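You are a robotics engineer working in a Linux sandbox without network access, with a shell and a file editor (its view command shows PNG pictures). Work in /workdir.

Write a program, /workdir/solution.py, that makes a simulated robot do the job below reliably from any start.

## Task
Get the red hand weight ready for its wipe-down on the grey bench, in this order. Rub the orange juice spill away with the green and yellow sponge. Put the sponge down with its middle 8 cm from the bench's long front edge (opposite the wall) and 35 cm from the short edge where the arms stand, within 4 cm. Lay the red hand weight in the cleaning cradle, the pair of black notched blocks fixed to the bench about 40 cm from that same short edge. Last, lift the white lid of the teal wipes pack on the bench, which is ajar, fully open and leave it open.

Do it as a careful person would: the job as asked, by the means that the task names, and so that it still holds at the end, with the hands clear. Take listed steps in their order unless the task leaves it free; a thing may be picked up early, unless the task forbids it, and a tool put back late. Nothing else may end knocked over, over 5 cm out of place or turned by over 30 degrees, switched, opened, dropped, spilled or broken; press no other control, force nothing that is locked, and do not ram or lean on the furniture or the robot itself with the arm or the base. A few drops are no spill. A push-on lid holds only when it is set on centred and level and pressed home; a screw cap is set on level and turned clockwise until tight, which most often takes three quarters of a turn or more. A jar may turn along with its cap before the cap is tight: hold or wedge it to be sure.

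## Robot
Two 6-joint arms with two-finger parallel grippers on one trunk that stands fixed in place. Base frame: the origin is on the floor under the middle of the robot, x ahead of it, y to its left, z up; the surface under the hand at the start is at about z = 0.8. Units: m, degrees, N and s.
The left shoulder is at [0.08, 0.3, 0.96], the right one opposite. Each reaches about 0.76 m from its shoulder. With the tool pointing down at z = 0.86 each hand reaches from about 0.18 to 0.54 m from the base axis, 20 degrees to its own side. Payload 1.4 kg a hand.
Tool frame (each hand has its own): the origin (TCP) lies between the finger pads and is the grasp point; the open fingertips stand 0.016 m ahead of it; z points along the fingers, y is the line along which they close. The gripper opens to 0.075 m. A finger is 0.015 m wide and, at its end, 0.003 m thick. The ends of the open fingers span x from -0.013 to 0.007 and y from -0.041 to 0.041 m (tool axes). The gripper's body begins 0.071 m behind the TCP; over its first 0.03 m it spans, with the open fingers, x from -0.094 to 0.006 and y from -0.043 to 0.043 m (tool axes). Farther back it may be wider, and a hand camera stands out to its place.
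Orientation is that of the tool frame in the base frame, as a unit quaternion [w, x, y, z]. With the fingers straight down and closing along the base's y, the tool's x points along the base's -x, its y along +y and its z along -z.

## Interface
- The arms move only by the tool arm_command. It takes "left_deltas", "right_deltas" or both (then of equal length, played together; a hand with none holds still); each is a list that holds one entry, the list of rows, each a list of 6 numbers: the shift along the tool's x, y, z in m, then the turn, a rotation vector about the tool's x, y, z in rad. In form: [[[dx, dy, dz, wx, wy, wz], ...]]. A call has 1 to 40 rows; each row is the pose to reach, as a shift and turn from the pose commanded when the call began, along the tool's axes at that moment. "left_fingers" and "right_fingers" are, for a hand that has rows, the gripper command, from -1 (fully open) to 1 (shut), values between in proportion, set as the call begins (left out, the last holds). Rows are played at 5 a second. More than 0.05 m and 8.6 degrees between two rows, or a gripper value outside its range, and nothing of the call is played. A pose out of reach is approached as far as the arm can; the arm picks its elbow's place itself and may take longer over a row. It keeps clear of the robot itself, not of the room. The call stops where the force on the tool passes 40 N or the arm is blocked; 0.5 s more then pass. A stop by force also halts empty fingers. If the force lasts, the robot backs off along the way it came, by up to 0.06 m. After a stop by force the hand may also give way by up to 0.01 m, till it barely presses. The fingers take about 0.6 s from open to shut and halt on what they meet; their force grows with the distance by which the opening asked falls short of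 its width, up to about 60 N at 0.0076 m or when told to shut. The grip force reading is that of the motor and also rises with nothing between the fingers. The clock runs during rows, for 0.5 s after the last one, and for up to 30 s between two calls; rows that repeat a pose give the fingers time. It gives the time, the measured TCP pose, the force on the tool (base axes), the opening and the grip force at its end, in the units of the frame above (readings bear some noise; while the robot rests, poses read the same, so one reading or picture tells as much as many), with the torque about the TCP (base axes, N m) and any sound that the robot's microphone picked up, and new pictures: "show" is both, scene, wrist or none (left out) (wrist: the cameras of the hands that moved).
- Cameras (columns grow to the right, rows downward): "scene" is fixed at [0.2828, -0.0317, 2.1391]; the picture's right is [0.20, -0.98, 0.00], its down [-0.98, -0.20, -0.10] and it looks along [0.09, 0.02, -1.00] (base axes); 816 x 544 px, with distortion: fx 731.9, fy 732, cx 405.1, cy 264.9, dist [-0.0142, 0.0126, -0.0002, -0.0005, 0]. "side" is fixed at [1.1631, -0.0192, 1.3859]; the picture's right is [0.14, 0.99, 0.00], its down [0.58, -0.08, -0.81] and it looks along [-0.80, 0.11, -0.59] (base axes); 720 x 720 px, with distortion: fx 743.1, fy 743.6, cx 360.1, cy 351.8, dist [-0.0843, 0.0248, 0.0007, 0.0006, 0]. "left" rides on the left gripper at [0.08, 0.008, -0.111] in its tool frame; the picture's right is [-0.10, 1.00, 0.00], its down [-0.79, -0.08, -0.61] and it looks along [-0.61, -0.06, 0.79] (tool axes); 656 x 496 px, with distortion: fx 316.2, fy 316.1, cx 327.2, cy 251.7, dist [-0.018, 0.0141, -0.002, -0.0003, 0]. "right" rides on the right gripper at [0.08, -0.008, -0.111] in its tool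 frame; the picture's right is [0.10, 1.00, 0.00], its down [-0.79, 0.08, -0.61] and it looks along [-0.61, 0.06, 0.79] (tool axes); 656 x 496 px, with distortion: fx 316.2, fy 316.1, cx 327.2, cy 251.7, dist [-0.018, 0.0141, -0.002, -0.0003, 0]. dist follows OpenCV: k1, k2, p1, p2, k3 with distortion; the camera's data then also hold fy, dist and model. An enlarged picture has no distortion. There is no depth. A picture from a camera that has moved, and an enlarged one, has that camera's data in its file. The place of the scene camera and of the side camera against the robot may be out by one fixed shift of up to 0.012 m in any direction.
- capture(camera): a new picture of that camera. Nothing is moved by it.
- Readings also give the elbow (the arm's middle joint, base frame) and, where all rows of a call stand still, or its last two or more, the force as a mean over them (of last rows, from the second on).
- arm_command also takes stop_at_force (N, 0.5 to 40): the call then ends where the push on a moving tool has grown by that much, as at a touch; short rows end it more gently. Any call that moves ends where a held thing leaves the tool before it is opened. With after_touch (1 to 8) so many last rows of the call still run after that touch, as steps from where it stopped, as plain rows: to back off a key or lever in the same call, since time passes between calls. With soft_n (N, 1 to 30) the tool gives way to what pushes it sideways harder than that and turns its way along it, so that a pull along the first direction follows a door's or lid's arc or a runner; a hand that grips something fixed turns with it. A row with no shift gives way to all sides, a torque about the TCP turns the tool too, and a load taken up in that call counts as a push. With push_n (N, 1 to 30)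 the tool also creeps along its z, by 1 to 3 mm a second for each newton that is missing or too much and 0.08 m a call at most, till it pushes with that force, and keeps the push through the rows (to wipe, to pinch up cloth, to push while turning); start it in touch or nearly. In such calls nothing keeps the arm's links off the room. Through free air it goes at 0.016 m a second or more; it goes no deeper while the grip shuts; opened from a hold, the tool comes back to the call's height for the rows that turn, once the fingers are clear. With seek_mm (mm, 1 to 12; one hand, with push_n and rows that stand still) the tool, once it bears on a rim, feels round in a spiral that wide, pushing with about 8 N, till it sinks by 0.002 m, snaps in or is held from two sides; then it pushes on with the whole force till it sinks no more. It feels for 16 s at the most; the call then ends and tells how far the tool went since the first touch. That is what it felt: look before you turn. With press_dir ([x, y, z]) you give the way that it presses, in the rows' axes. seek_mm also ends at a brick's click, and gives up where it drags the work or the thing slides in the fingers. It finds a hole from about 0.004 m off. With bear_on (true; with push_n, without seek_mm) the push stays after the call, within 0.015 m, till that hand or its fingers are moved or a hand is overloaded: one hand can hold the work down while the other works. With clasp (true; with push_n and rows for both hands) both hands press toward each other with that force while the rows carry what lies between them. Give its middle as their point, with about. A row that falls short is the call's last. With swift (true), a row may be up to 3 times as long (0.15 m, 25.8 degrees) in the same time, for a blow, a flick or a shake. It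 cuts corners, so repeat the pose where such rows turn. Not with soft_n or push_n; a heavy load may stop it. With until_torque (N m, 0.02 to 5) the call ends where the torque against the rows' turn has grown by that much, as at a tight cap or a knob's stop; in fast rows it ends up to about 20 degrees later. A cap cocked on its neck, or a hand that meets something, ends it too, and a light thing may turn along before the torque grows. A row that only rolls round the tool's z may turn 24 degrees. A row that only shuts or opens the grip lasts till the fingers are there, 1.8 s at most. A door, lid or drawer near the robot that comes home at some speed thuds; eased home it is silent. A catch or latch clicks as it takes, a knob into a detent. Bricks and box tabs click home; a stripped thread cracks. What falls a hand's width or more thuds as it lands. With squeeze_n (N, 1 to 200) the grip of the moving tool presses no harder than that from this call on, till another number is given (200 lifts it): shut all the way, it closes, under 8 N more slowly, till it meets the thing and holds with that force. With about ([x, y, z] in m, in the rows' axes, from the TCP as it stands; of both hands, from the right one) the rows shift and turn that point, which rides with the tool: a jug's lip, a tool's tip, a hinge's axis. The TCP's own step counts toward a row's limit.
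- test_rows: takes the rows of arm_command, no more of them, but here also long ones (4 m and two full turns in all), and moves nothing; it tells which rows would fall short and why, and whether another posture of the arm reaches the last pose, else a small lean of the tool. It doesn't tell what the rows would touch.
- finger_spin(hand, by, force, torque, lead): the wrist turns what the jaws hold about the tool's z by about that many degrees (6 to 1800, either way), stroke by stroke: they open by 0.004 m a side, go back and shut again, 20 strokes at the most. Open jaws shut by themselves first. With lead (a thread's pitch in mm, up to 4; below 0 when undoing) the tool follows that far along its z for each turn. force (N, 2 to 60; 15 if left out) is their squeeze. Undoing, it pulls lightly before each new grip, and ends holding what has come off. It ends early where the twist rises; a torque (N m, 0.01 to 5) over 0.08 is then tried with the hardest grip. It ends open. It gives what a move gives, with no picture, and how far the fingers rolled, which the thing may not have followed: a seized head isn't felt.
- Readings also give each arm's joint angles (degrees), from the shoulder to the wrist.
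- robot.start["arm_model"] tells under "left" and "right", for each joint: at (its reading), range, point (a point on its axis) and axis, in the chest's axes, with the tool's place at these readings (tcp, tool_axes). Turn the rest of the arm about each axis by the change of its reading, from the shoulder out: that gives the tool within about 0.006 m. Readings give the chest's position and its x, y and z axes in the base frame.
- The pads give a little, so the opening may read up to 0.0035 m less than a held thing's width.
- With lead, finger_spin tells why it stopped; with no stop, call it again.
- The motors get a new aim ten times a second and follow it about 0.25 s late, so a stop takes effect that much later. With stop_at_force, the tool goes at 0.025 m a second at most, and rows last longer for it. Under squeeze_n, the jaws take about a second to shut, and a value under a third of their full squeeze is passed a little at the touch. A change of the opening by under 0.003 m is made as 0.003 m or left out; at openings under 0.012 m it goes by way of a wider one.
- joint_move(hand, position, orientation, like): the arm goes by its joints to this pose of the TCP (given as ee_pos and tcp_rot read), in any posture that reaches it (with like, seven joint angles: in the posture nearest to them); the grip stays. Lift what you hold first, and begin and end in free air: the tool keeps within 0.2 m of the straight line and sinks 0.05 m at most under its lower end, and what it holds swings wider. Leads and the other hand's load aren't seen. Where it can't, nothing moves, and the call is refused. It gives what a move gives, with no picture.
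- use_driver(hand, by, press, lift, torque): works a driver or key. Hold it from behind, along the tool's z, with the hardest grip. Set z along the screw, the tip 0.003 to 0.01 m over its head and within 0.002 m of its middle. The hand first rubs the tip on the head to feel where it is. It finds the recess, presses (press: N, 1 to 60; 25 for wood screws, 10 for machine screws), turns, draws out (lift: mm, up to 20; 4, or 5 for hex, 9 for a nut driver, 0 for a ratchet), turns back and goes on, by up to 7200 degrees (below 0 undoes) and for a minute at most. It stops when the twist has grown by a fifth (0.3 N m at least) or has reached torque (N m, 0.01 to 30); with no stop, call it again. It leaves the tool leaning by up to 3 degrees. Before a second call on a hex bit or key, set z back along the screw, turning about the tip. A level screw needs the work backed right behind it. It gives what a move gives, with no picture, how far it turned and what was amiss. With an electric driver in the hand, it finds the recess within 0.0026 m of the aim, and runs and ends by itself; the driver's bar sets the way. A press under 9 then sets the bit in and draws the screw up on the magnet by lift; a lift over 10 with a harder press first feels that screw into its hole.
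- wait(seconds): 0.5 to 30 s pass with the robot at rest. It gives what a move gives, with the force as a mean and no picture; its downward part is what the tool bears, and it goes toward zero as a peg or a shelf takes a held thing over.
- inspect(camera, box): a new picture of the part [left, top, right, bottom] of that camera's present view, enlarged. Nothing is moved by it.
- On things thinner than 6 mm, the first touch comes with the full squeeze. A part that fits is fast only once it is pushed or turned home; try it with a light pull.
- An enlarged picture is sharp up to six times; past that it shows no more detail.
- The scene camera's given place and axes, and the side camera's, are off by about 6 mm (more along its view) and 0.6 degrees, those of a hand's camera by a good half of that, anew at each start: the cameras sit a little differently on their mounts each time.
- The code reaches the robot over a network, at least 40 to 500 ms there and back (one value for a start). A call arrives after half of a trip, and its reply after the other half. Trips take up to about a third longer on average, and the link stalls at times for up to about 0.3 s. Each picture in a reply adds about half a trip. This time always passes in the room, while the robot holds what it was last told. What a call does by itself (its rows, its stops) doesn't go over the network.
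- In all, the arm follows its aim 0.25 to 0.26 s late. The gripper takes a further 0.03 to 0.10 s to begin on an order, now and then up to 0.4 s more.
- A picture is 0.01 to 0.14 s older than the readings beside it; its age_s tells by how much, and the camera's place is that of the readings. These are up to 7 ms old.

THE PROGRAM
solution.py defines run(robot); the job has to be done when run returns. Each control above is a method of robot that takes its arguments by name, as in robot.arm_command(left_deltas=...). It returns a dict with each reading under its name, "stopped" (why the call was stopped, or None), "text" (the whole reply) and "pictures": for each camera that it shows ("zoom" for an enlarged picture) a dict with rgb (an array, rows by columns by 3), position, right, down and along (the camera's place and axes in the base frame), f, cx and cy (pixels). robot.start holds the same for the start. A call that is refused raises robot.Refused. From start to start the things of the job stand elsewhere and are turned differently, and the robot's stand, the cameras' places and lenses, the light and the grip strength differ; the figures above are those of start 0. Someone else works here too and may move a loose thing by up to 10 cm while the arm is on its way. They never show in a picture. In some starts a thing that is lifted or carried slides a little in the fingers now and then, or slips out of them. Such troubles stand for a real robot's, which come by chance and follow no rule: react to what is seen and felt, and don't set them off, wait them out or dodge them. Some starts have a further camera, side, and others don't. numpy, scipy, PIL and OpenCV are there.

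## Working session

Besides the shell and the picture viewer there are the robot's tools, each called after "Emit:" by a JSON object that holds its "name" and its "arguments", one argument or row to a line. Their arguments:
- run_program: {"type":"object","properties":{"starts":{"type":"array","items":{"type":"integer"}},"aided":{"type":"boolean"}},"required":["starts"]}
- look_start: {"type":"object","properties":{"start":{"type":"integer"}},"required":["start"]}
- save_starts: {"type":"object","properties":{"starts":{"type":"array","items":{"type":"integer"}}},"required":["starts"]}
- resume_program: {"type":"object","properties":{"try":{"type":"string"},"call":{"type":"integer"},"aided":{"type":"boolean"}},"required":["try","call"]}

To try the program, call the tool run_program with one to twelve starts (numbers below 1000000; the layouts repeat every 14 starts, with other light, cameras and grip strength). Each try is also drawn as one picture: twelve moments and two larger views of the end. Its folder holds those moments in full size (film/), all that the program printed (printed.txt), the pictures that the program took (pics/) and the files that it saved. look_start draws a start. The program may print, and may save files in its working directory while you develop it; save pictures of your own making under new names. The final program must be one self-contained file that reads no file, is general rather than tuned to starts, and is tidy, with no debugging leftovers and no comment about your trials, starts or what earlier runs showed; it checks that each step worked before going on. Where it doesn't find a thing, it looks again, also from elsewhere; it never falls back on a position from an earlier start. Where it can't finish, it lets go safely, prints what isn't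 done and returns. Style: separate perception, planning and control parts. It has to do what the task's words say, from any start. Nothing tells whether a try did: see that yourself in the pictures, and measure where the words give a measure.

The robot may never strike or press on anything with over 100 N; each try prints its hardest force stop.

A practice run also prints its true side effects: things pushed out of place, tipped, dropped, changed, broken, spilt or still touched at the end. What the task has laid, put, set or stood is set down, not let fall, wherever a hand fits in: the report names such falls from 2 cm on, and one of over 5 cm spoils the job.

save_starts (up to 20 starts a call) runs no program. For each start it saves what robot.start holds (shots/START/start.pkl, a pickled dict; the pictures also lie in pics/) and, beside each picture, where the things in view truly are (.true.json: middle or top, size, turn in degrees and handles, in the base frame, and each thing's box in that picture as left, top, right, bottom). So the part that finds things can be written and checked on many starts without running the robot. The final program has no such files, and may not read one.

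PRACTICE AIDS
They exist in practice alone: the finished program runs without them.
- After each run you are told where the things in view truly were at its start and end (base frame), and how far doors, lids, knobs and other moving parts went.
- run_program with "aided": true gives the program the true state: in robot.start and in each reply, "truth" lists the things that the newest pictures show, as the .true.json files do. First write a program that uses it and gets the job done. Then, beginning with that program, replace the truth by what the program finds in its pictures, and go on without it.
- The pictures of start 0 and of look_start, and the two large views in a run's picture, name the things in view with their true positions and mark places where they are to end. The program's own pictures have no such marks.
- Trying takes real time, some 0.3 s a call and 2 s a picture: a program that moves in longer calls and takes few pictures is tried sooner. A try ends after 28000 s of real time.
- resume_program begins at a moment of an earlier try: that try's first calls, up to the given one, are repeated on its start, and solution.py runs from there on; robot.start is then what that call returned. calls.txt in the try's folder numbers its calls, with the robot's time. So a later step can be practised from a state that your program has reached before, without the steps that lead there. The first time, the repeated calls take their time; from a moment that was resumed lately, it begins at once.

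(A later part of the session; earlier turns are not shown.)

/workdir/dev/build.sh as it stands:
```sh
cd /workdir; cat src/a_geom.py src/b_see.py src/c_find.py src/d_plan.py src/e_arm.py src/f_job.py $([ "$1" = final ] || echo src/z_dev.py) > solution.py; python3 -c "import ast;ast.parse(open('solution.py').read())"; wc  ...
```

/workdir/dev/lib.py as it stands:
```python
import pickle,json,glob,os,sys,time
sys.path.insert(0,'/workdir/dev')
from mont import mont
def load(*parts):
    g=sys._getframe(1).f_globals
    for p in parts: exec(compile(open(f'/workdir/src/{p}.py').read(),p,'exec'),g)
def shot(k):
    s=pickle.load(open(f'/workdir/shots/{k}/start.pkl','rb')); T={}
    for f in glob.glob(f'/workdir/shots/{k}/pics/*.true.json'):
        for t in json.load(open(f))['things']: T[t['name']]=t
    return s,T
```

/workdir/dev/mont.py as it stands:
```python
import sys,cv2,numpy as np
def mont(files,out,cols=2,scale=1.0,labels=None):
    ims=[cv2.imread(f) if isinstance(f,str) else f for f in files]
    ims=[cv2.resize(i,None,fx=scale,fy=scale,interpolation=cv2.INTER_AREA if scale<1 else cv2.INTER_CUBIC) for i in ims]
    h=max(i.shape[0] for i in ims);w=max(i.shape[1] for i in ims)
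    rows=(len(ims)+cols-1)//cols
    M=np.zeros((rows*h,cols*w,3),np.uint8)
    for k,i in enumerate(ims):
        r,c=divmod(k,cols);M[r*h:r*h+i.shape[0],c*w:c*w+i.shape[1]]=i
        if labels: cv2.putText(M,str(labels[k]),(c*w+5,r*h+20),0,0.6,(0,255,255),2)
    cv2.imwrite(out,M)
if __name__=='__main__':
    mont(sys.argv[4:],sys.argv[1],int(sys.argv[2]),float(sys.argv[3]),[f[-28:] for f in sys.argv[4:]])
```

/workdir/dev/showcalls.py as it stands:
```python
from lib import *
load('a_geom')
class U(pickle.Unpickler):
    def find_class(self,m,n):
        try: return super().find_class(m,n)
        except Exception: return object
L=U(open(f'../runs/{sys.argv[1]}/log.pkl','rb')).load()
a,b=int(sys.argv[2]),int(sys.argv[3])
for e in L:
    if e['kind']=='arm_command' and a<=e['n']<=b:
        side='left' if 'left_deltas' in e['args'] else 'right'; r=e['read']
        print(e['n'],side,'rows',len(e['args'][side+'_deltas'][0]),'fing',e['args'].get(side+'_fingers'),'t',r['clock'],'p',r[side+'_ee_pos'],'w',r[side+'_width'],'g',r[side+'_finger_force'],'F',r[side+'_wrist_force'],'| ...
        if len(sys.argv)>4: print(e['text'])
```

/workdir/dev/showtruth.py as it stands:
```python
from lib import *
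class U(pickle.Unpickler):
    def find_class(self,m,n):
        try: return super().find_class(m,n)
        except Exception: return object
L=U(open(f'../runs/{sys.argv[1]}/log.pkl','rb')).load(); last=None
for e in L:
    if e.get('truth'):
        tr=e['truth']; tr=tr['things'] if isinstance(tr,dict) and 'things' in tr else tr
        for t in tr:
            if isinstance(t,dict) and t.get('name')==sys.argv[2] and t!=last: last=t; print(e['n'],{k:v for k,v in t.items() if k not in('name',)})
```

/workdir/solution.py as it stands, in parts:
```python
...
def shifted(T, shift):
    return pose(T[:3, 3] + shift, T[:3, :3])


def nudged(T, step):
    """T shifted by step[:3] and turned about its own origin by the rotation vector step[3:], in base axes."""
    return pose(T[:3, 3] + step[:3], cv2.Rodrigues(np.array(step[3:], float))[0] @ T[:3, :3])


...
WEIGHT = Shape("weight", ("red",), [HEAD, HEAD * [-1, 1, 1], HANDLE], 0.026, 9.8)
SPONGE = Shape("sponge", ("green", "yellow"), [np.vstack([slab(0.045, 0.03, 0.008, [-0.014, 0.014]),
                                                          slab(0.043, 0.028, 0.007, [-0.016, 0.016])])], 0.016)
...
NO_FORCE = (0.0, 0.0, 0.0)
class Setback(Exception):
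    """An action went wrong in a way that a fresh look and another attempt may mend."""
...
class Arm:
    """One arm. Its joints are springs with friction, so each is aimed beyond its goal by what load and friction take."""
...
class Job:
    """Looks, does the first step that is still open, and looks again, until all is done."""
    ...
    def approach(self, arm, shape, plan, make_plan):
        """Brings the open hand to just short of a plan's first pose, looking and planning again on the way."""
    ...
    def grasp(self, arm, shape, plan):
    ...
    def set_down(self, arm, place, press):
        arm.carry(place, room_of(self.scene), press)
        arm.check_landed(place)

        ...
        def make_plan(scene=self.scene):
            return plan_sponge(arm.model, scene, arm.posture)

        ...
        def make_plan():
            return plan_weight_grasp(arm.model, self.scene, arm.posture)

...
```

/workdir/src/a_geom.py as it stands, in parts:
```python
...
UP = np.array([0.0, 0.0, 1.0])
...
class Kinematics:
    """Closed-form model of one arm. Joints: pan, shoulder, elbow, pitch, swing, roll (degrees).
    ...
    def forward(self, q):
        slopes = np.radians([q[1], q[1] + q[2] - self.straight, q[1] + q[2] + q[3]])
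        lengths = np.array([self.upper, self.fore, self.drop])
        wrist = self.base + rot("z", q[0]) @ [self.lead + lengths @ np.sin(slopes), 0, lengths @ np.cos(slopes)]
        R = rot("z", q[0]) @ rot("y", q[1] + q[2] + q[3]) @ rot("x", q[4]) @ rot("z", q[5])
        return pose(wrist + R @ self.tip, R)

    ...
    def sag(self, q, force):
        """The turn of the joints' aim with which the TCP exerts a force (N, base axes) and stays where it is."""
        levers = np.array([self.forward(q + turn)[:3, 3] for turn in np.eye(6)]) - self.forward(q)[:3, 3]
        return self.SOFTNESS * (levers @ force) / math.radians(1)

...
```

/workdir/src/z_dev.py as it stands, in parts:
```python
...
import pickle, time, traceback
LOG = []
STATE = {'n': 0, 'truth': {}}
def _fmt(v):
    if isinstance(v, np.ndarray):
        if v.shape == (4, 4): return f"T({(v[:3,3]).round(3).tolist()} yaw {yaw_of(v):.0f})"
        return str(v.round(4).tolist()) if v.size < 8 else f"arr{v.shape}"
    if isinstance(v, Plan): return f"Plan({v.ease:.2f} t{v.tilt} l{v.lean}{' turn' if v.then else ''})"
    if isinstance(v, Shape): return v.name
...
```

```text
   [56] misplacement (array([-1.5,  1. , -0.7]), array([-0.4,  0.1,  0.2])) tips [[-27.2, 20.9, 42.3], [-27.1, -37.8, 29.9]]
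   [56] sight err [-9.8  4.4  3.5] [-1.1 -2.1 -0.1] mount [  80.3   -8.8 -103.7] bias [0.  0.1 0.  0.  0.  0. ]
   [56] approach Plan(0.80 t35 l12) q [40. 45. 84. 15. -3. 20.] tilt 37
   [59] grasp p [0.448 0.075 0.829] F [-5.3, -3.8, 1.1] w 0.0287 g 56.5 off [1.1 1.1 1.4] [ 0.1 -0.1 -0.2]
   [60] check_landed p [ 0.673 -0.159  0.837] F [-8.3, 1.6, -0.7] w 0.0289 g 56.0 off [-0.4 -1.   6.1] [ 0.5 -0.2  0.3] q [  8.  61.  58.  23. -32. -81.]
   [61] measure_overhang -0.008666243366551349
   [66] survey sponge T([0.634, 0.163, 0.816] yaw 171) weight T([0.678, -0.166, 0.826] yaw 90) pack T([0.426, -0.141, 0.8] yaw 90) cradle T([0.675, -0.157, 0.8] yaw 90) goal [0.628 0.166]
   [67] look_for_spill clean
[67|139s] open_lid
   [71] misplacement (array([10.1,  2.2, -4.7]), array([ 0.4,  0.1, -0.6])) tips [[0.4, 94.0, 96.0], [0.4, 94.0, 96.0]]
   [71] sight err [ 0.3  6.6 -1.2] [-0.8 -1.9 -0.8] mount [  80.3   -8.8 -103.7] bias [0. 0. 0. 0. 0. 0.]
   [74] misplacement (array([ 0.7, -0.8, -0. ]), array([0.3, 0.2, 0.5])) tips [[0.7, 93.5, 97.8], [0.7, 93.5, 97.8]]
   [74] sight err [ 1.   5.8 -1.2] [-0.5 -1.8 -0.3] mount [  80.3   -8.8 -103.7] bias [0.  0.  0.  0.6 0.  0. ]
   [84] survey sponge T([0.634, 0.163, 0.816] yaw 171) weight T([0.678, -0.167, 0.826] yaw 90) pack T([0.428, -0.141, 0.8] yaw 89) cradle T([0.675, -0.157, 0.8] yaw 90) goal [0.628 0.166]
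   [85] look_for_spill clean
   [86] measure_lid 150.0
All done.
calls 86 real 391

start 24: the program ran to its end; ended at 244 s after 105 calls; force stops 0; side effects: none; picture: runs/021_start24/film.png
truly, at the start (base frame, m): sponge middle [0.68, 0.262, 0.816]; hand weight middle [0.476, 0.274, 0.826], turned 13.0 degrees; right cleaning cradle top [0.73, -0.06, 0.804], turned 90.0 degrees; bench wipes pack lid middle [0.487, -0.045, 0.873], turned to 30.0 degrees (shut 0.0, open 150.0); paper cup middle [0.41, -0.33, 0.856], turned 90.0 degrees; dial middle [0.53, -0.33, 0.848], turned to 0.0 degrees (shut 0.0, open 355.0); kitchen timer middle [0.53, -0.33, 0.817], turned -180.0 degrees; wet wipe middle [0.48, -0.045, 0.834], its own corners [[0.498, 0.035, 0.833], [0.462, 0.035, 0.834], [0.462, -0.125, 0.834], [0.498, -0.125, 0.833]], 39% lying open; wipes pack middle [0.48, -0.045, 0.823], turned 180.0 degrees; right bench drawer middle [0.627, 0.17, 0.66], slid to 0.0 (shut 0.0, open 0.36)
truly, at the end (base frame, m): sponge middle [0.69, 0.265, 0.816]; hand weight middle [0.73, -0.056, 0.833], turned -2.0 degrees; right cleaning cradle top [0.73, -0.06, 0.804], turned 90.0 degrees; bench wipes pack lid middle [0.555, -0.045, 0.865], turned to 150.0 degrees (shut 0.0, open 150.0); paper cup middle [0.41, -0.33, 0.856], turned 90.0 degrees; dial middle [0.53, -0.33, 0.848], turned to 0.0 degrees (shut 0.0, open 355.0); kitchen timer middle [0.53, -0.33, 0.817], turned -180.0 degrees; wet wipe middle [0.483, -0.045, 0.834], its own corners [[0.501, 0.035, 0.833], [0.465, 0.035, 0.834], [0.465, -0.125, 0.834], [0.501, -0.125, 0.833]], 42% lying open; wipes pack middle [0.483, -0.045, 0.823], turned -180.0 degrees
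truly, parts that move: bench wipes pack lid turns from 0 (shut) to 150 (open) degrees: 30 at the start, 30 to 150 on the way, 150 at the end; dial turns from 0 (shut) to 355 (open) degrees: 0 at the start, 0 to 0 on the way, 0 at the end; right bench drawer slides from 0 (shut) to 360 (open) mm: 0 at the start, 0 to 0 on the way, 0 at the end; middle bench drawer slides from 0 (shut) to 360 (open) mm: 0 at the start, 0 to 0 on the way, 0 at the end; kitchen scale tare button slides from 0 (shut) to 2 (open) mm: -0 at the start, -0 to -0 on the way, -0 at the end
-0.2]
   [58] look_for_spill clean
   [59] check_landed p [0.664 0.269 0.829] F [-7.1, 0.3, 6.3] w 0.0388 g 4.7 off [ 2.6 -1.1  5.6] [ 0.1 -1.1 -0.1] q [-4. 47. 84. -1. -3.  1.]
   [64] survey sponge T([0.696, 0.273, 0.816] yaw 176) weight T([0.408, 0.159, 0.826] yaw 71) pack T([0.484, -0.041, 0.8] yaw 90) cradle T([0.735, -0.056, 0.8] yaw 90) goal [0.684 0.269]
   [65] look_for_spill clean
[65|156s] cradle_weight
[65|156s] bring_weight right .
   [69] misplacement (array([  3.3, -16.2,  -8.4]), array([-3.9,  2.5, -1.2])) tips [[-50.1, 25.7, 77.7], [-50.1, -34.0, 71.6]]
   [69] sight err [  3.3 -16.2  -8.4] [-3.9  2.5 -1.2] mount [  85.8   -8.9 -111.9] bias [0. 0. 0. 0. 0. 0.]
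   [72] misplacement (array([ 2.1, -0.2, -2.9]), array([-0.4,  0.6,  0.2])) tips [[-27.3, 21.0, 43.7], [-27.4, -37.8, 31.6]]
   [72] sight err [  5.4 -16.4 -11.3] [-4.4  3.1 -0.9] mount [  85.8   -8.9 -111.9] bias [ 0.   0.4 -0.6  0.  -0.4  0. ]
   [72] approach Plan(0.67 t35 l12) q [ 49.  56.  61.  28. -23. -13.] tilt 37
   [76] grasp p [0.407 0.161 0.829] F [0.5, -1.2, 1.5] w 0.0287 g 55.4 off [-0.7  3.   1.2] [ 0.6  0.3 -0. ]
   [77] check_landed p [ 0.739 -0.055  0.844] F [1.3, 0.5, 1.5] w 0.0287 g 55.7 off [ 4.9  2.6 13.4] [ 0.1 -2.2  0. ] q [ 20.  70.  51.  -4. -21. -75.]
   [78] measure_overhang 0.009000428008359956
   [79] check_landed p [ 0.737 -0.061  0.844] F [1.4, 1.2, -0.9] w 0.0287 g 56.2 off [ 3.4  5.  13. ] [ 0.8 -1.5  0.3] q [ 19.  69.  52.  -4. -23. -75.]
   [80] measure_overhang 0.0033288207356428415
   [85] survey sponge T([0.696, 0.273, 0.816] yaw 177) weight T([0.74, -0.054, 0.826] yaw 88) pack T([0.484, -0.042, 0.8] yaw 90) cradle T([0.735, -0.056, 0.8] yaw 90) goal [0.684 0.269]
   [86] look_for_spill clean
[86|208s] open_lid
   [90] misplacement (array([14.1, 13. , -9.5]), array([ 1.1, -0.2, -0.9])) tips [[-1.1, 94.3, 95.4], [-1.1, 94.3, 95.4]]
   [90] sight err [ 19.5  -3.5 -20.9] [-3.2  2.9 -1.8] mount [  85.8   -8.9 -111.9] bias [0. 0. 0. 0. 0. 0.]
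   [93] misplacement (array([-1.9, -0.5, -0.1]), array([-0.2, -0.8, -0.4])) tips [[-1.4, 93.2, 97.4], [-1.4, 93.2, 97.4]]
   [93] sight err [ 17.6  -4.  -21. ] [-3.4  2.2 -2.3] mount [  85.8   -8.9 -111.9] bias [ 0.1  0.   0.   0.2  0.  -0.1]
   [103] survey sponge T([0.696, 0.273, 0.816] yaw 176) weight T([0.74, -0.054, 0.826] yaw 88) pack T([0.487, -0.041, 0.8] yaw 90) cradle T([0.735, -0.056, 0.8] yaw 90) goal [0.684 0.269]
   [104] look_for_spill clean
   [105] measure_lid 150.0
All done.
calls 105 real 498

start 25: the program ran to its end; ended at 166 s after 83 calls; force stops 0; side effects: none; picture: runs/021_start25/film.png
truly, at the start (base frame, m): sponge middle [0.52, 0.125, 0.816]; hand weight middle [0.442, 0.274, 0.826], turned -168.0 degrees; right cleaning cradle top [0.73, -0.06, 0.804], turned 90.0 degrees; bench wipes pack lid middle [0.487, -0.045, 0.873], turned to 30.0 degrees (shut 0.0, open 150.0); paper cup middle [0.41, -0.33, 0.856], turned 90.0 degrees; dial middle [0.53, -0.33, 0.848], turned to 0.0 degrees (shut 0.0, open 355.0); kitchen timer middle [0.53, -0.33, 0.817], turned -180.0 degrees; wet wipe middle [0.48, -0.045, 0.834], its own corners [[0.498, 0.035, 0.833], [0.462, 0.035, 0.834], [0.462, -0.125, 0.834], [0.498, -0.125, 0.833]], 39% lying open; wipes pack middle [0.48, -0.045, 0.823], turned 180.0 degrees; right bench drawer middle [0.627, 0.17, 0.66], slid to 0.0 (shut 0.0, open 0.36)
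truly, at the end (base frame, m): sponge middle [0.668, 0.275, 0.816]; cleaning bench top top [1.03, -0.04, 0.8], turned 90.0 degrees; hand weight middle [0.73, -0.067, 0.832], turned 180.0 degrees; right cleaning cradle top [0.73, -0.06, 0.804], turned 90.0 degrees; bench wipes pack lid middle [0.553, -0.045, 0.865], turned to 150.0 degrees (shut 0.0, open 150.0); paper cup middle [0.41, -0.33, 0.856], turned 90.0 degrees; dial middle [0.53, -0.33, 0.848], turned to 0.0 degrees (shut 0.0, open 355.0); kitchen timer middle [0.53, -0.33, 0.817], turned -180.0 degrees; wet wipe middle [0.481, -0.045, 0.834], its own corners [[0.499, 0.035, 0.833], [0.463, 0.035, 0.834], [0.463, -0.125, 0.834], [0.499, -0.125, 0.833]], 39% lying open; wipes pack middle [0.481, -0.045, 0.823], turned -180.0 degrees
truly, parts that move: bench wipes pack lid turns from 0 (shut) to 150 (open) degrees: 30 at the start, 30 to 150 on the way, 150 at the end; dial turns from 0 (shut) to 355 (open) degrees: 0 at the start, 0 to 0 on the way, 0 at the end; right bench drawer slides from 0 (shut) to 360 (open) mm: 0 at the start, 0 to 0 on the way, 0 at the end; kitchen scale tare button slides from 0 (shut) to 2 (open) mm: -0 at the start, -0 to -0 on the way, -0 at the end
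.2] [ 0.9 -5.7  0.1] mount [  83.7    9.2 -113.1] bias [-0.  0.  0.  0.  0.  0.]
   [37] approach Plan(0.94 t35 l0) q [ 4. 34. 98. 48. 35. 80.] tilt 35
   [40] grasp p [0.441 0.3   0.824] F [-2.1, -0.1, 0.5] w 0.0289 g 49.9 off [ 0.2 -0.5 -3.2] [0.1 0.1 0.1]
   [41] check_landed p [0.392 0.16  0.827] F [-5.8, -0.1, -1.5] w 0.0289 g 49.9 off [-5.9 -0.6 -0.8] [ 0.8  0.9 -0.5] q [-18.  36.  95.  56.  37.  92.]
   [46] survey sponge T([0.671, 0.302, 0.816] yaw 167) weight T([0.392, 0.148, 0.826] yaw 71) pack T([0.48, -0.025, 0.8] yaw 90) cradle T([0.732, -0.038, 0.8] yaw 90) goal [0.677 0.29 ]
   [47] look_for_spill clean
[47|99s] cradle_weight
[47|99s] bring_weight right .
   [51] misplacement (array([-6.7, 21.1,  4.2]), array([ 0.6, -0. , -3.7])) tips [[-50.1, 26.7, 79.1], [-49.7, -32.8, 73.0]]
   [51] sight err [-6.7 21.1  4.2] [ 0.6 -0.  -3.7] mount [  75.8   -5.9 -108.1] bias [0. 0. 0. 0. 0. 0.]
   [54] misplacement (array([-2.3,  2.3, -1.3]), array([-0.7, -0.2,  0.2])) tips [[-27.5, 26.6, 41.1], [-27.4, -32.9, 34.8]]
   [54] sight err [-9.  23.4  2.9] [-0.  -0.2 -3.5] mount [  75.8   -5.9 -108.1] bias [-0.   0.2 -0.3 -0.1  0.   0. ]
   [54] approach Plan(0.65 t35 l6) q [ 47.  50.  73.  28. -20. -20.] tilt 35
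   [57] grasp p [0.393 0.15  0.828] F [-0.2, -1.7, 0.9] w 0.0286 g 50.2 off [0.8 3.1 0.3] [0.4 0.1 0.2]
   [58] check_landed p [ 0.73  -0.041  0.834] F [5.4, 0.6, -0.1] w 0.0289 g 49.7 off [-0.8 -1.5  2.8] [-0.7 -0.3  0.7] q [ 17.  73.  48.   0. -24. -83.]
   [59] measure_overhang -0.006704964354972497
   [64] survey sponge T([0.671, 0.302, 0.816] yaw 167) weight T([0.735, -0.045, 0.826] yaw 90) pack T([0.48, -0.025, 0.8] yaw 90) cradle T([0.732, -0.038, 0.8] yaw 90) goal [0.677 0.29 ]
   [65] look_for_spill clean
[65|138s] open_lid
   [69] misplacement (array([10.3, 12. ,  3.3]), array([ 2.4, -0.3, -1.5])) tips [[0.8, 95.4, 95.1], [0.8, 95.4, 95.1]]
   [69] sight err [ 1.3 35.4  6.2] [ 2.4 -0.5 -5. ] mount [  75.8   -5.9 -108.1] bias [0. 0. 0. 0. 0. 0.]
   [72] misplacement (array([-0.3, -0.8, -0.4]), array([ 0.1, -0. , -0. ])) tips [[-0.9, 93.7, 97.2], [-0.9, 93.7, 97.2]]
   [72] sight err [ 1.  34.6  5.7] [ 2.5 -0.5 -5.1] mount [  75.8   -5.9 -108.1] bias [-0.  0.  0.  0.  0.  0.]
   [81] survey sponge T([0.671, 0.302, 0.816] yaw 168) weight T([0.735, -0.045, 0.826] yaw 90) pack T([0.481, -0.025, 0.8] yaw 90) cradle T([0.732, -0.038, 0.8] yaw 90) goal [0.677 0.29 ]
   [82] look_for_spill clean
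   [83] measure_lid 150.0
All done.
calls 83 real 355
```

```bash
cd /workdir; grep -H -E "Setback|STOP|NOTE|failed|Traceback" runs/021*/printed.txt runs/018*/printed.txt | cut -c1-200 | sed 's/printed.txt//' ; for d in runs/021*; do echo $d $(grep -c "wipe left" $d/printed.txt) wipes, $(grep -c "bring_weight left" $d/printed.txt) stagings, $(grep -c "use_sponge" $d/printed.txt) use_sponge; done
```

```text
runs/021_start14/:   STOP 18 stopped in row 2 (left hand): the held thing left the tool; the commanded pose is now the measured one
runs/021_start15/:   STOP 19 stopped in row 3 (left hand): the held thing left the tool; the commanded pose is now the measured one
runs/021_start16/:   STOP 34 stopped in row 2 (left hand): the held thing left the tool; the commanded pose is now the measured one
runs/021_start20/:   STOP 36 stopped in row 4 (left hand): the held thing left the tool; the commanded pose is now the measured one
runs/021_start22/:   STOP 33 stopped in row 2 (left hand): the held thing left the tool; the commanded pose is now the measured one
runs/021_start24/:Setback: the weight has been moved
runs/018_start10/:   STOP 73 stopped in row 14 (right hand): the held thing left the tool; the commanded pose is now the measured one
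runs/018_start10/:Setback: stopped in row 14 (right hand): the held thing left the tool; the commanded pose is now the measured one
runs/018_start11/:   STOP 14 stopped in row 2 (left hand): the held thing left the tool; the commanded pose is now the measured one
runs/018_start9/:   STOP 15 stopped in row 4 (left hand): the held thing left the tool; the commanded pose is now the measured one
runs/018_start9/:Setback: stopped in row 4 (left hand): the held thing left the tool; the commanded pose is now the measured one
runs/018_start9/:Setback: not found: sponge
runs/018_start9/:Setback: not found: sponge
runs/018_start9/:Setback: not found: sponge
runs/021_start14 1 wipes, 0 stagings, 1 use_sponge
runs/021_start15 1 wipes, 0 stagings, 1 use_sponge
runs/021_start16 2 wipes, 1 stagings, 2 use_sponge
runs/021_start17 1 wipes, 0 stagings, 1 use_sponge
runs/021_start18 1 wipes, 0 stagings, 1 use_sponge
runs/021_start19 1 wipes, 1 stagings, 2 use_sponge
runs/021_start20 2 wipes, 0 stagings, 2 use_sponge
runs/021_start21 1 wipes, 0 stagings, 1 use_sponge
runs/021_start22 1 wipes, 1 stagings, 2 use_sponge
runs/021_start23 1 wipes, 1 stagings, 2 use_sponge
runs/021_start24 1 wipes, 2 stagings, 4 use_sponge
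runs/021_start25 1 wipes, 1 stagings, 1 use_sponge
```

```bash
cd /workdir; grep -A16 -B6 "STOP 73" runs/018_start10/printed.txt | cut -c1-230; cd dev; python3 showtruth.py 018_start10 "hand weight" | cut -c1-120; python3 showcalls.py 018_start10 72 77
```

```text
[56|131s] bring_weight right .
   [60] sight err [  9.3 -16.5  -8.5] [-4.4  2.9 -0.6] mount [ 76.   -8.4 -98.9] bias [0. 0. 0. 0. 0. 0.]
   [63] sight err [ 13.5 -18.7 -13.5] [-4.9  3.2 -0.8] mount [ 76.   -8.4 -98.9] bias [0.1 0.2 0.  0.  0.  0. ]
   [67] sight err [ 13.6 -17.5 -14.9] [-4.6  3.4 -0.7] mount [ 76.   -8.4 -98.9] bias [ 0.1 -0.5 -0.2  0.  -0.2  0. ]
   [67] approach Plan(0.64 t35 l0) q [ 53.  54.  62.  29. -21. -33.] tilt 35
   [72] grasp p [0.391 0.176 0.827] F [-3.6, -7.1, 0.9] w 0.0294 g 56.1 off [-1.1  0.8 -0.2] [0.  0.3 0.2]
   STOP 73 stopped in row 14 (right hand): the held thing left the tool; the commanded pose is now the measured one
Setback: stopped in row 14 (right hand): the held thing left the tool; the commanded pose is now the measured one
   [78] survey sponge T([0.697, 0.268, 0.816] yaw 176) weight T([0.567, 0.185, 0.826] yaw 90) pack T([0.488, -0.042, 0.8] yaw 90) cradle T([0.735, -0.056, 0.8] yaw 90) goal [0.689 0.263]
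   [79] look_for_spill clean
[79|167s] cradle_weight
[79|167s] bring_weight left .
   [83] sight err [ 4.7  9.4 -1.3] [-1.1  0.4 -0.5] mount [  80.6   10.4 -105.1] bias [0. 0. 0. 0. 0. 0.]
   [87] sight err [ 6.4  9.9 -0.7] [-0.4  1.1 -0.5] mount [  80.6   10.4 -105.1] bias [-0.1  0.  -0.  -0.   0.1 -0.7]
   [87] approach Plan(0.90 t26 l12) q [-11.  46.  77.  39.  22.  78.] tilt 28
   [93] grasp p [0.567 0.187 0.827] F [-2.7, 0.9, 1.0] w 0.0292 g 56.5 off [-0.4  1.  -0.7] [ 0.2  0.1 -0.1]
   [94] check_landed p [0.408 0.155 0.827] F [-3.0, -1.1, -3.4] w 0.0292 g 55.9 off [-0.6  0.8 -1.1] [-0.1  0.  -0. ] q [-20.  20. 118.  29.  25.  90.]
   [99] survey sponge T([0.697, 0.268, 0.816] yaw 176) weight T([0.412, 0.153, 0.826] yaw 71) pack T([0.488, -0.042, 0.8] yaw 90) cradle T([0.735, -0.056, 0.8] yaw 90) goal [0.689 0.263]
   [100] look_for_spill clean
[100|206s] cradle_weight
[100|206s] bring_weight right .
   [104] sight err [ 10.5 -16.5 -10. ] [-4.1  3.3 -1.1] mount [ 76.   -8.1 -99.3] bias [0. 0. 0. 0. 0. 0.]
   [107] sight err [ 13.2 -16.4 -12.3] [-4.2  3.9 -0.9] mount [ 75.6  -8.  -99.2] bias [ 0.   0.  -0.2  0.   0.   0. ]
1 {'centre': [0.476, 0.274, 0.826], 'size': [0.06, 0.164, 0.052], 'yaw': 13.0, 'tilt': 0, 'foot_top_z': [0.8, 0.852]}
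14 {'centre': [0.384, 0.172, 0.826], 'size': [0.06, 0.164, 0.052], 'yaw': 1.0, 'tilt': 0, 'foot_top_z': [0.8, 0.852]}
73 {'centre': [0.56, 0.181, 0.826], 'size': [0.06, 0.164, 0.052], 'yaw': 180.0, 'tilt': 120, 'foot_top_z': [0.787, 0.865
94 {'centre': [0.404, 0.15, 0.826], 'size': [0.06, 0.164, 0.052], 'yaw': 161.0, 'tilt': 120, 'foot_top_z': [0.787, 0.865
113 {'centre': [0.728, -0.044, 0.833], 'size': [0.06, 0.164, 0.052], 'yaw': -179.0, 'tilt': 177, 'foot_top_z': [0.804, 0
115 {'centre': [0.728, -0.055, 0.833], 'size': [0.06, 0.164, 0.052], 'yaw': -179.0, 'tilt': 177, 'foot_top_z': [0.805, 0
118 {'centre': [0.731, -0.055, 0.833], 'size': [0.06, 0.164, 0.052], 'yaw': -179.0, 'tilt': 175, 'foot_top_z': [0.804, 0
119 {'centre': [0.729, -0.055, 0.833], 'size': [0.06, 0.164, 0.052], 'yaw': -179.0, 'tilt': 179, 'foot_top_z': [0.806, 0
72 right rows 4 fing 1.0 t 153.4 p [0.3775, 0.1932, 0.8424] w 0.0294 g 56.1 F [-3.6, -7.1, 0.9] | None
73 right rows 40 fing None t 157.2 p [0.5001, 0.1909, 1.02] w 0.0 g 42.0 F [-3.5, -4.1, -1.5] | stopped in row 14 (right hand): the held thing left the tool; the commanded pose is now the measured one
74 right rows 1 fing None t 158.0 p [0.5001, 0.191, 1.02] w 0.0 g 41.8 F [-3.5, -3.3, -0.5] | None
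75 right rows 4 fing -0.17333333333333334 t 159.8 p [0.5001, 0.1911, 1.0201] w 0.0437 g 0.0 F [-0.4, -0.8, -1.2] | None
76 right rows 10 fing None t 162.4 p [0.4836, 0.15, 1.0847] w 0.0437 g 0.0 F [-5.6, -4.4, -3.2] | None
77 right rows 18 fing None t 166.7 p [0.3009, -0.2982, 1.0188] w 0.0437 g 0.1 F [4.5, 1.1, 3.7] | None
```

```bash
cd /workdir/dev; cat > theight.py <<'E'
from lib import *
load('a_geom')
class U(pickle.Unpickler):
    def find_class(self,m,n):
        try: return super().find_class(m,n)
        except Exception: return object
for run in sys.argv[1:]:
    L=U(open(f'{run}/log.pkl','rb')).load(); s,_=shot(int(run.split('start')[1])%14)
    for e in L:
        if e['kind']=='send' and e['held']=='weight' and len(e['last'])>25:
            K=Kinematics(s,e['side']); P=np.array([K.forward(q-K.sag(q,9.8*UP))[:3,3]+e['error'][:3] for q in e['last']])
            print(run[-11:],e['n'],e['side'],len(P),' '.join(f'{p[0]:.2f},{p[1]:.2f},{(p[2]-.826)*100:.0f}' for p in P[3:-3:5]))
E
python3 theight.py ../runs/021* ../runs/018_start10
```

```text
021_start14 43 right 40 0.43,0.15,2 0.44,0.16,10 0.49,0.11,10 0.56,0.05,9 0.62,-0.01,9 0.67,-0.06,8 0.67,-0.06,0
021_start15 45 right 40 0.35,0.16,2 0.35,0.16,11 0.45,0.12,10 0.54,0.07,10 0.62,-0.00,9 0.68,-0.08,8 0.67,-0.08,1
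021_start16 68 right 40 0.40,0.12,3 0.41,0.12,12 0.51,0.09,11 0.61,0.04,11 0.69,-0.04,11 0.74,-0.10,7 0.73,-0.10,0
021_start17 41 right 40 0.37,0.13,2 0.38,0.13,10 0.47,0.09,9 0.55,0.03,9 0.62,-0.04,9 0.67,-0.11,8 0.67,-0.12,1
021_start18 43 right 40 0.41,0.17,1 0.41,0.17,10 0.49,0.11,9 0.56,0.04,9 0.63,-0.04,9 0.68,-0.11,7 0.67,-0.11,1
021_start19 14 left 32 0.41,0.23,2 0.40,0.23,4 0.40,0.22,5 0.39,0.21,5 0.39,0.19,5 0.39,0.19,1
021_start19 62 right 40 0.39,0.19,2 0.39,0.20,11 0.50,0.16,10 0.59,0.10,10 0.67,0.02,10 0.72,-0.04,7 0.71,-0.05,0
021_start20 72 right 41 0.42,0.13,7 0.46,0.10,12 0.50,0.07,12 0.55,0.04,12 0.61,0.01,12 0.67,-0.04,12 0.72,-0.10,10
021_start21 42 right 40 0.36,0.15,2 0.37,0.15,10 0.46,0.11,9 0.54,0.05,8 0.62,-0.02,7 0.67,-0.10,7 0.67,-0.11,1
021_start22 59 right 40 0.37,0.04,4 0.40,0.04,10 0.47,0.02,10 0.54,-0.01,9 0.63,-0.06,9 0.71,-0.15,9 0.71,-0.17,1
021_start23 60 right 40 0.44,0.07,1 0.45,0.07,9 0.50,0.03,9 0.57,-0.03,9 0.63,-0.11,9 0.67,-0.16,6 0.66,-0.16,1
021_start24 77 right 40 0.40,0.16,2 0.41,0.16,10 0.51,0.13,9 0.60,0.07,9 0.69,0.00,9 0.73,-0.06,6 0.73,-0.06,-0
021_start25 41 left 27 0.44,0.30,3 0.44,0.28,8 0.42,0.20,7 0.39,0.16,4 0.39,0.16,0
021_start25 58 right 40 0.39,0.15,3 0.39,0.15,12 0.49,0.13,11 0.60,0.08,11 0.69,0.01,11 0.73,-0.04,7 0.72,-0.04,-0
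018_start10 73 right 40 0.38,0.17,2 0.39,0.17,10 0.49,0.14,9 0.59,0.09,8 0.67,0.02,8 0.73,-0.06,7 0.73,-0.06,-0
018_start10 94 left 31 0.56,0.19,2 0.56,0.19,8 0.49,0.16,9 0.41,0.15,8 0.40,0.16,3
018_start10 113 right 40 0.41,0.15,2 0.41,0.15,10 0.51,0.12,9 0.60,0.07,9 0.69,-0.00,9 0.73,-0.06,6 0.73,-0.06,-0
```

```bash
cd /workdir; python3 - <<'E'
s=open('src/z_dev.py').read()
s=s.replace("LOG = []\n","""LOG = []
_OUT = open('trace.txt', 'w')
_print = print
def print(*a):
    _print(*a, file=_OUT, flush=True)
    if str(a[0]).startswith(('Setback', 'Not done', 'All done', 'SABOTAGE', 'calls')): _print(*[str(x)[:70] for x in a])
""")
open('src/z_dev.py','w').write(s)
E
cat > src/x_sab.py <<'E'


import random
SAB = dict(sponge=1, weight=1, askew=1, lid=1)
_send2 = Arm.send
def send2(self, targets, opening=None):
    if 'rng' not in SAB: SAB['rng'] = random.Random(int(self.link.robot.start['pictures']['scene']['rgb'].sum()))
    rng = SAB['rng']
    if self.held and len(targets) > 18 and SAB[self.held.name] and (self.held is SPONGE or self.side == 'right'):
        SAB[self.held.name] = 0
        k = int(len(targets) * rng.uniform(0.25, 0.85))
        print('SABOTAGE drop', self.held.name, k, len(targets), targets[k][:3, 3].round(2))
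        _send2(self, targets[:k]); _send2(self, targets[k:k + 3], 0.07)
        self.aim, self.force = self.read_pose, NO_FORCE
        return 'dropped'
    return _send2(self, targets, opening)
Arm.send = send2
_bring = Job.bring_weight
def bring(self, arm, make_plan):
    if arm.side == 'right' and not SAB['weight'] and SAB['askew']:
        SAB['askew'] = 0; rng = SAB['rng']
        plan = self.approach(arm, WEIGHT, make_plan(), make_plan)
        self.grasp(arm, WEIGHT, plan)
        step = np.array([-rng.uniform(0, 0.02), rng.choice([-1, 1]) * rng.uniform(0.015, 0.045), 0.005, 0, 0, rng.uniform(-0.35, 0.35)])
        print('SABOTAGE askew', step.round(3))
        self.set_down(arm, nudged(plan.poses[1], step), 1)
        raise Setback('askew')
    return _bring(self, arm, make_plan)
Job.bring_weight = bring
_follow = Arm.follow
def follow(self, poses, pace=0.012):
    if len(poses) == 18 and SAB['lid']:
        SAB['lid'] = 0; k = SAB['rng'].randint(5, 16)
        print('SABOTAGE lid', 18 + k * 132 / 18)
        _follow(self, poses[:k], pace); _follow(self, [shifted(self.pose, [-0.03, 0, 0.01]), shifted(self.pose, [-0.04, 0, 0.06])])
        raise Setback('lid')
    return _follow(self, poses, pace)
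Arm.follow = follow
E
cat src/{a_geom,b_see,c_find,d_plan,e_arm,f_job,z_dev}.py src/x_sab.py > solution.py
```

```text
(no output)
```

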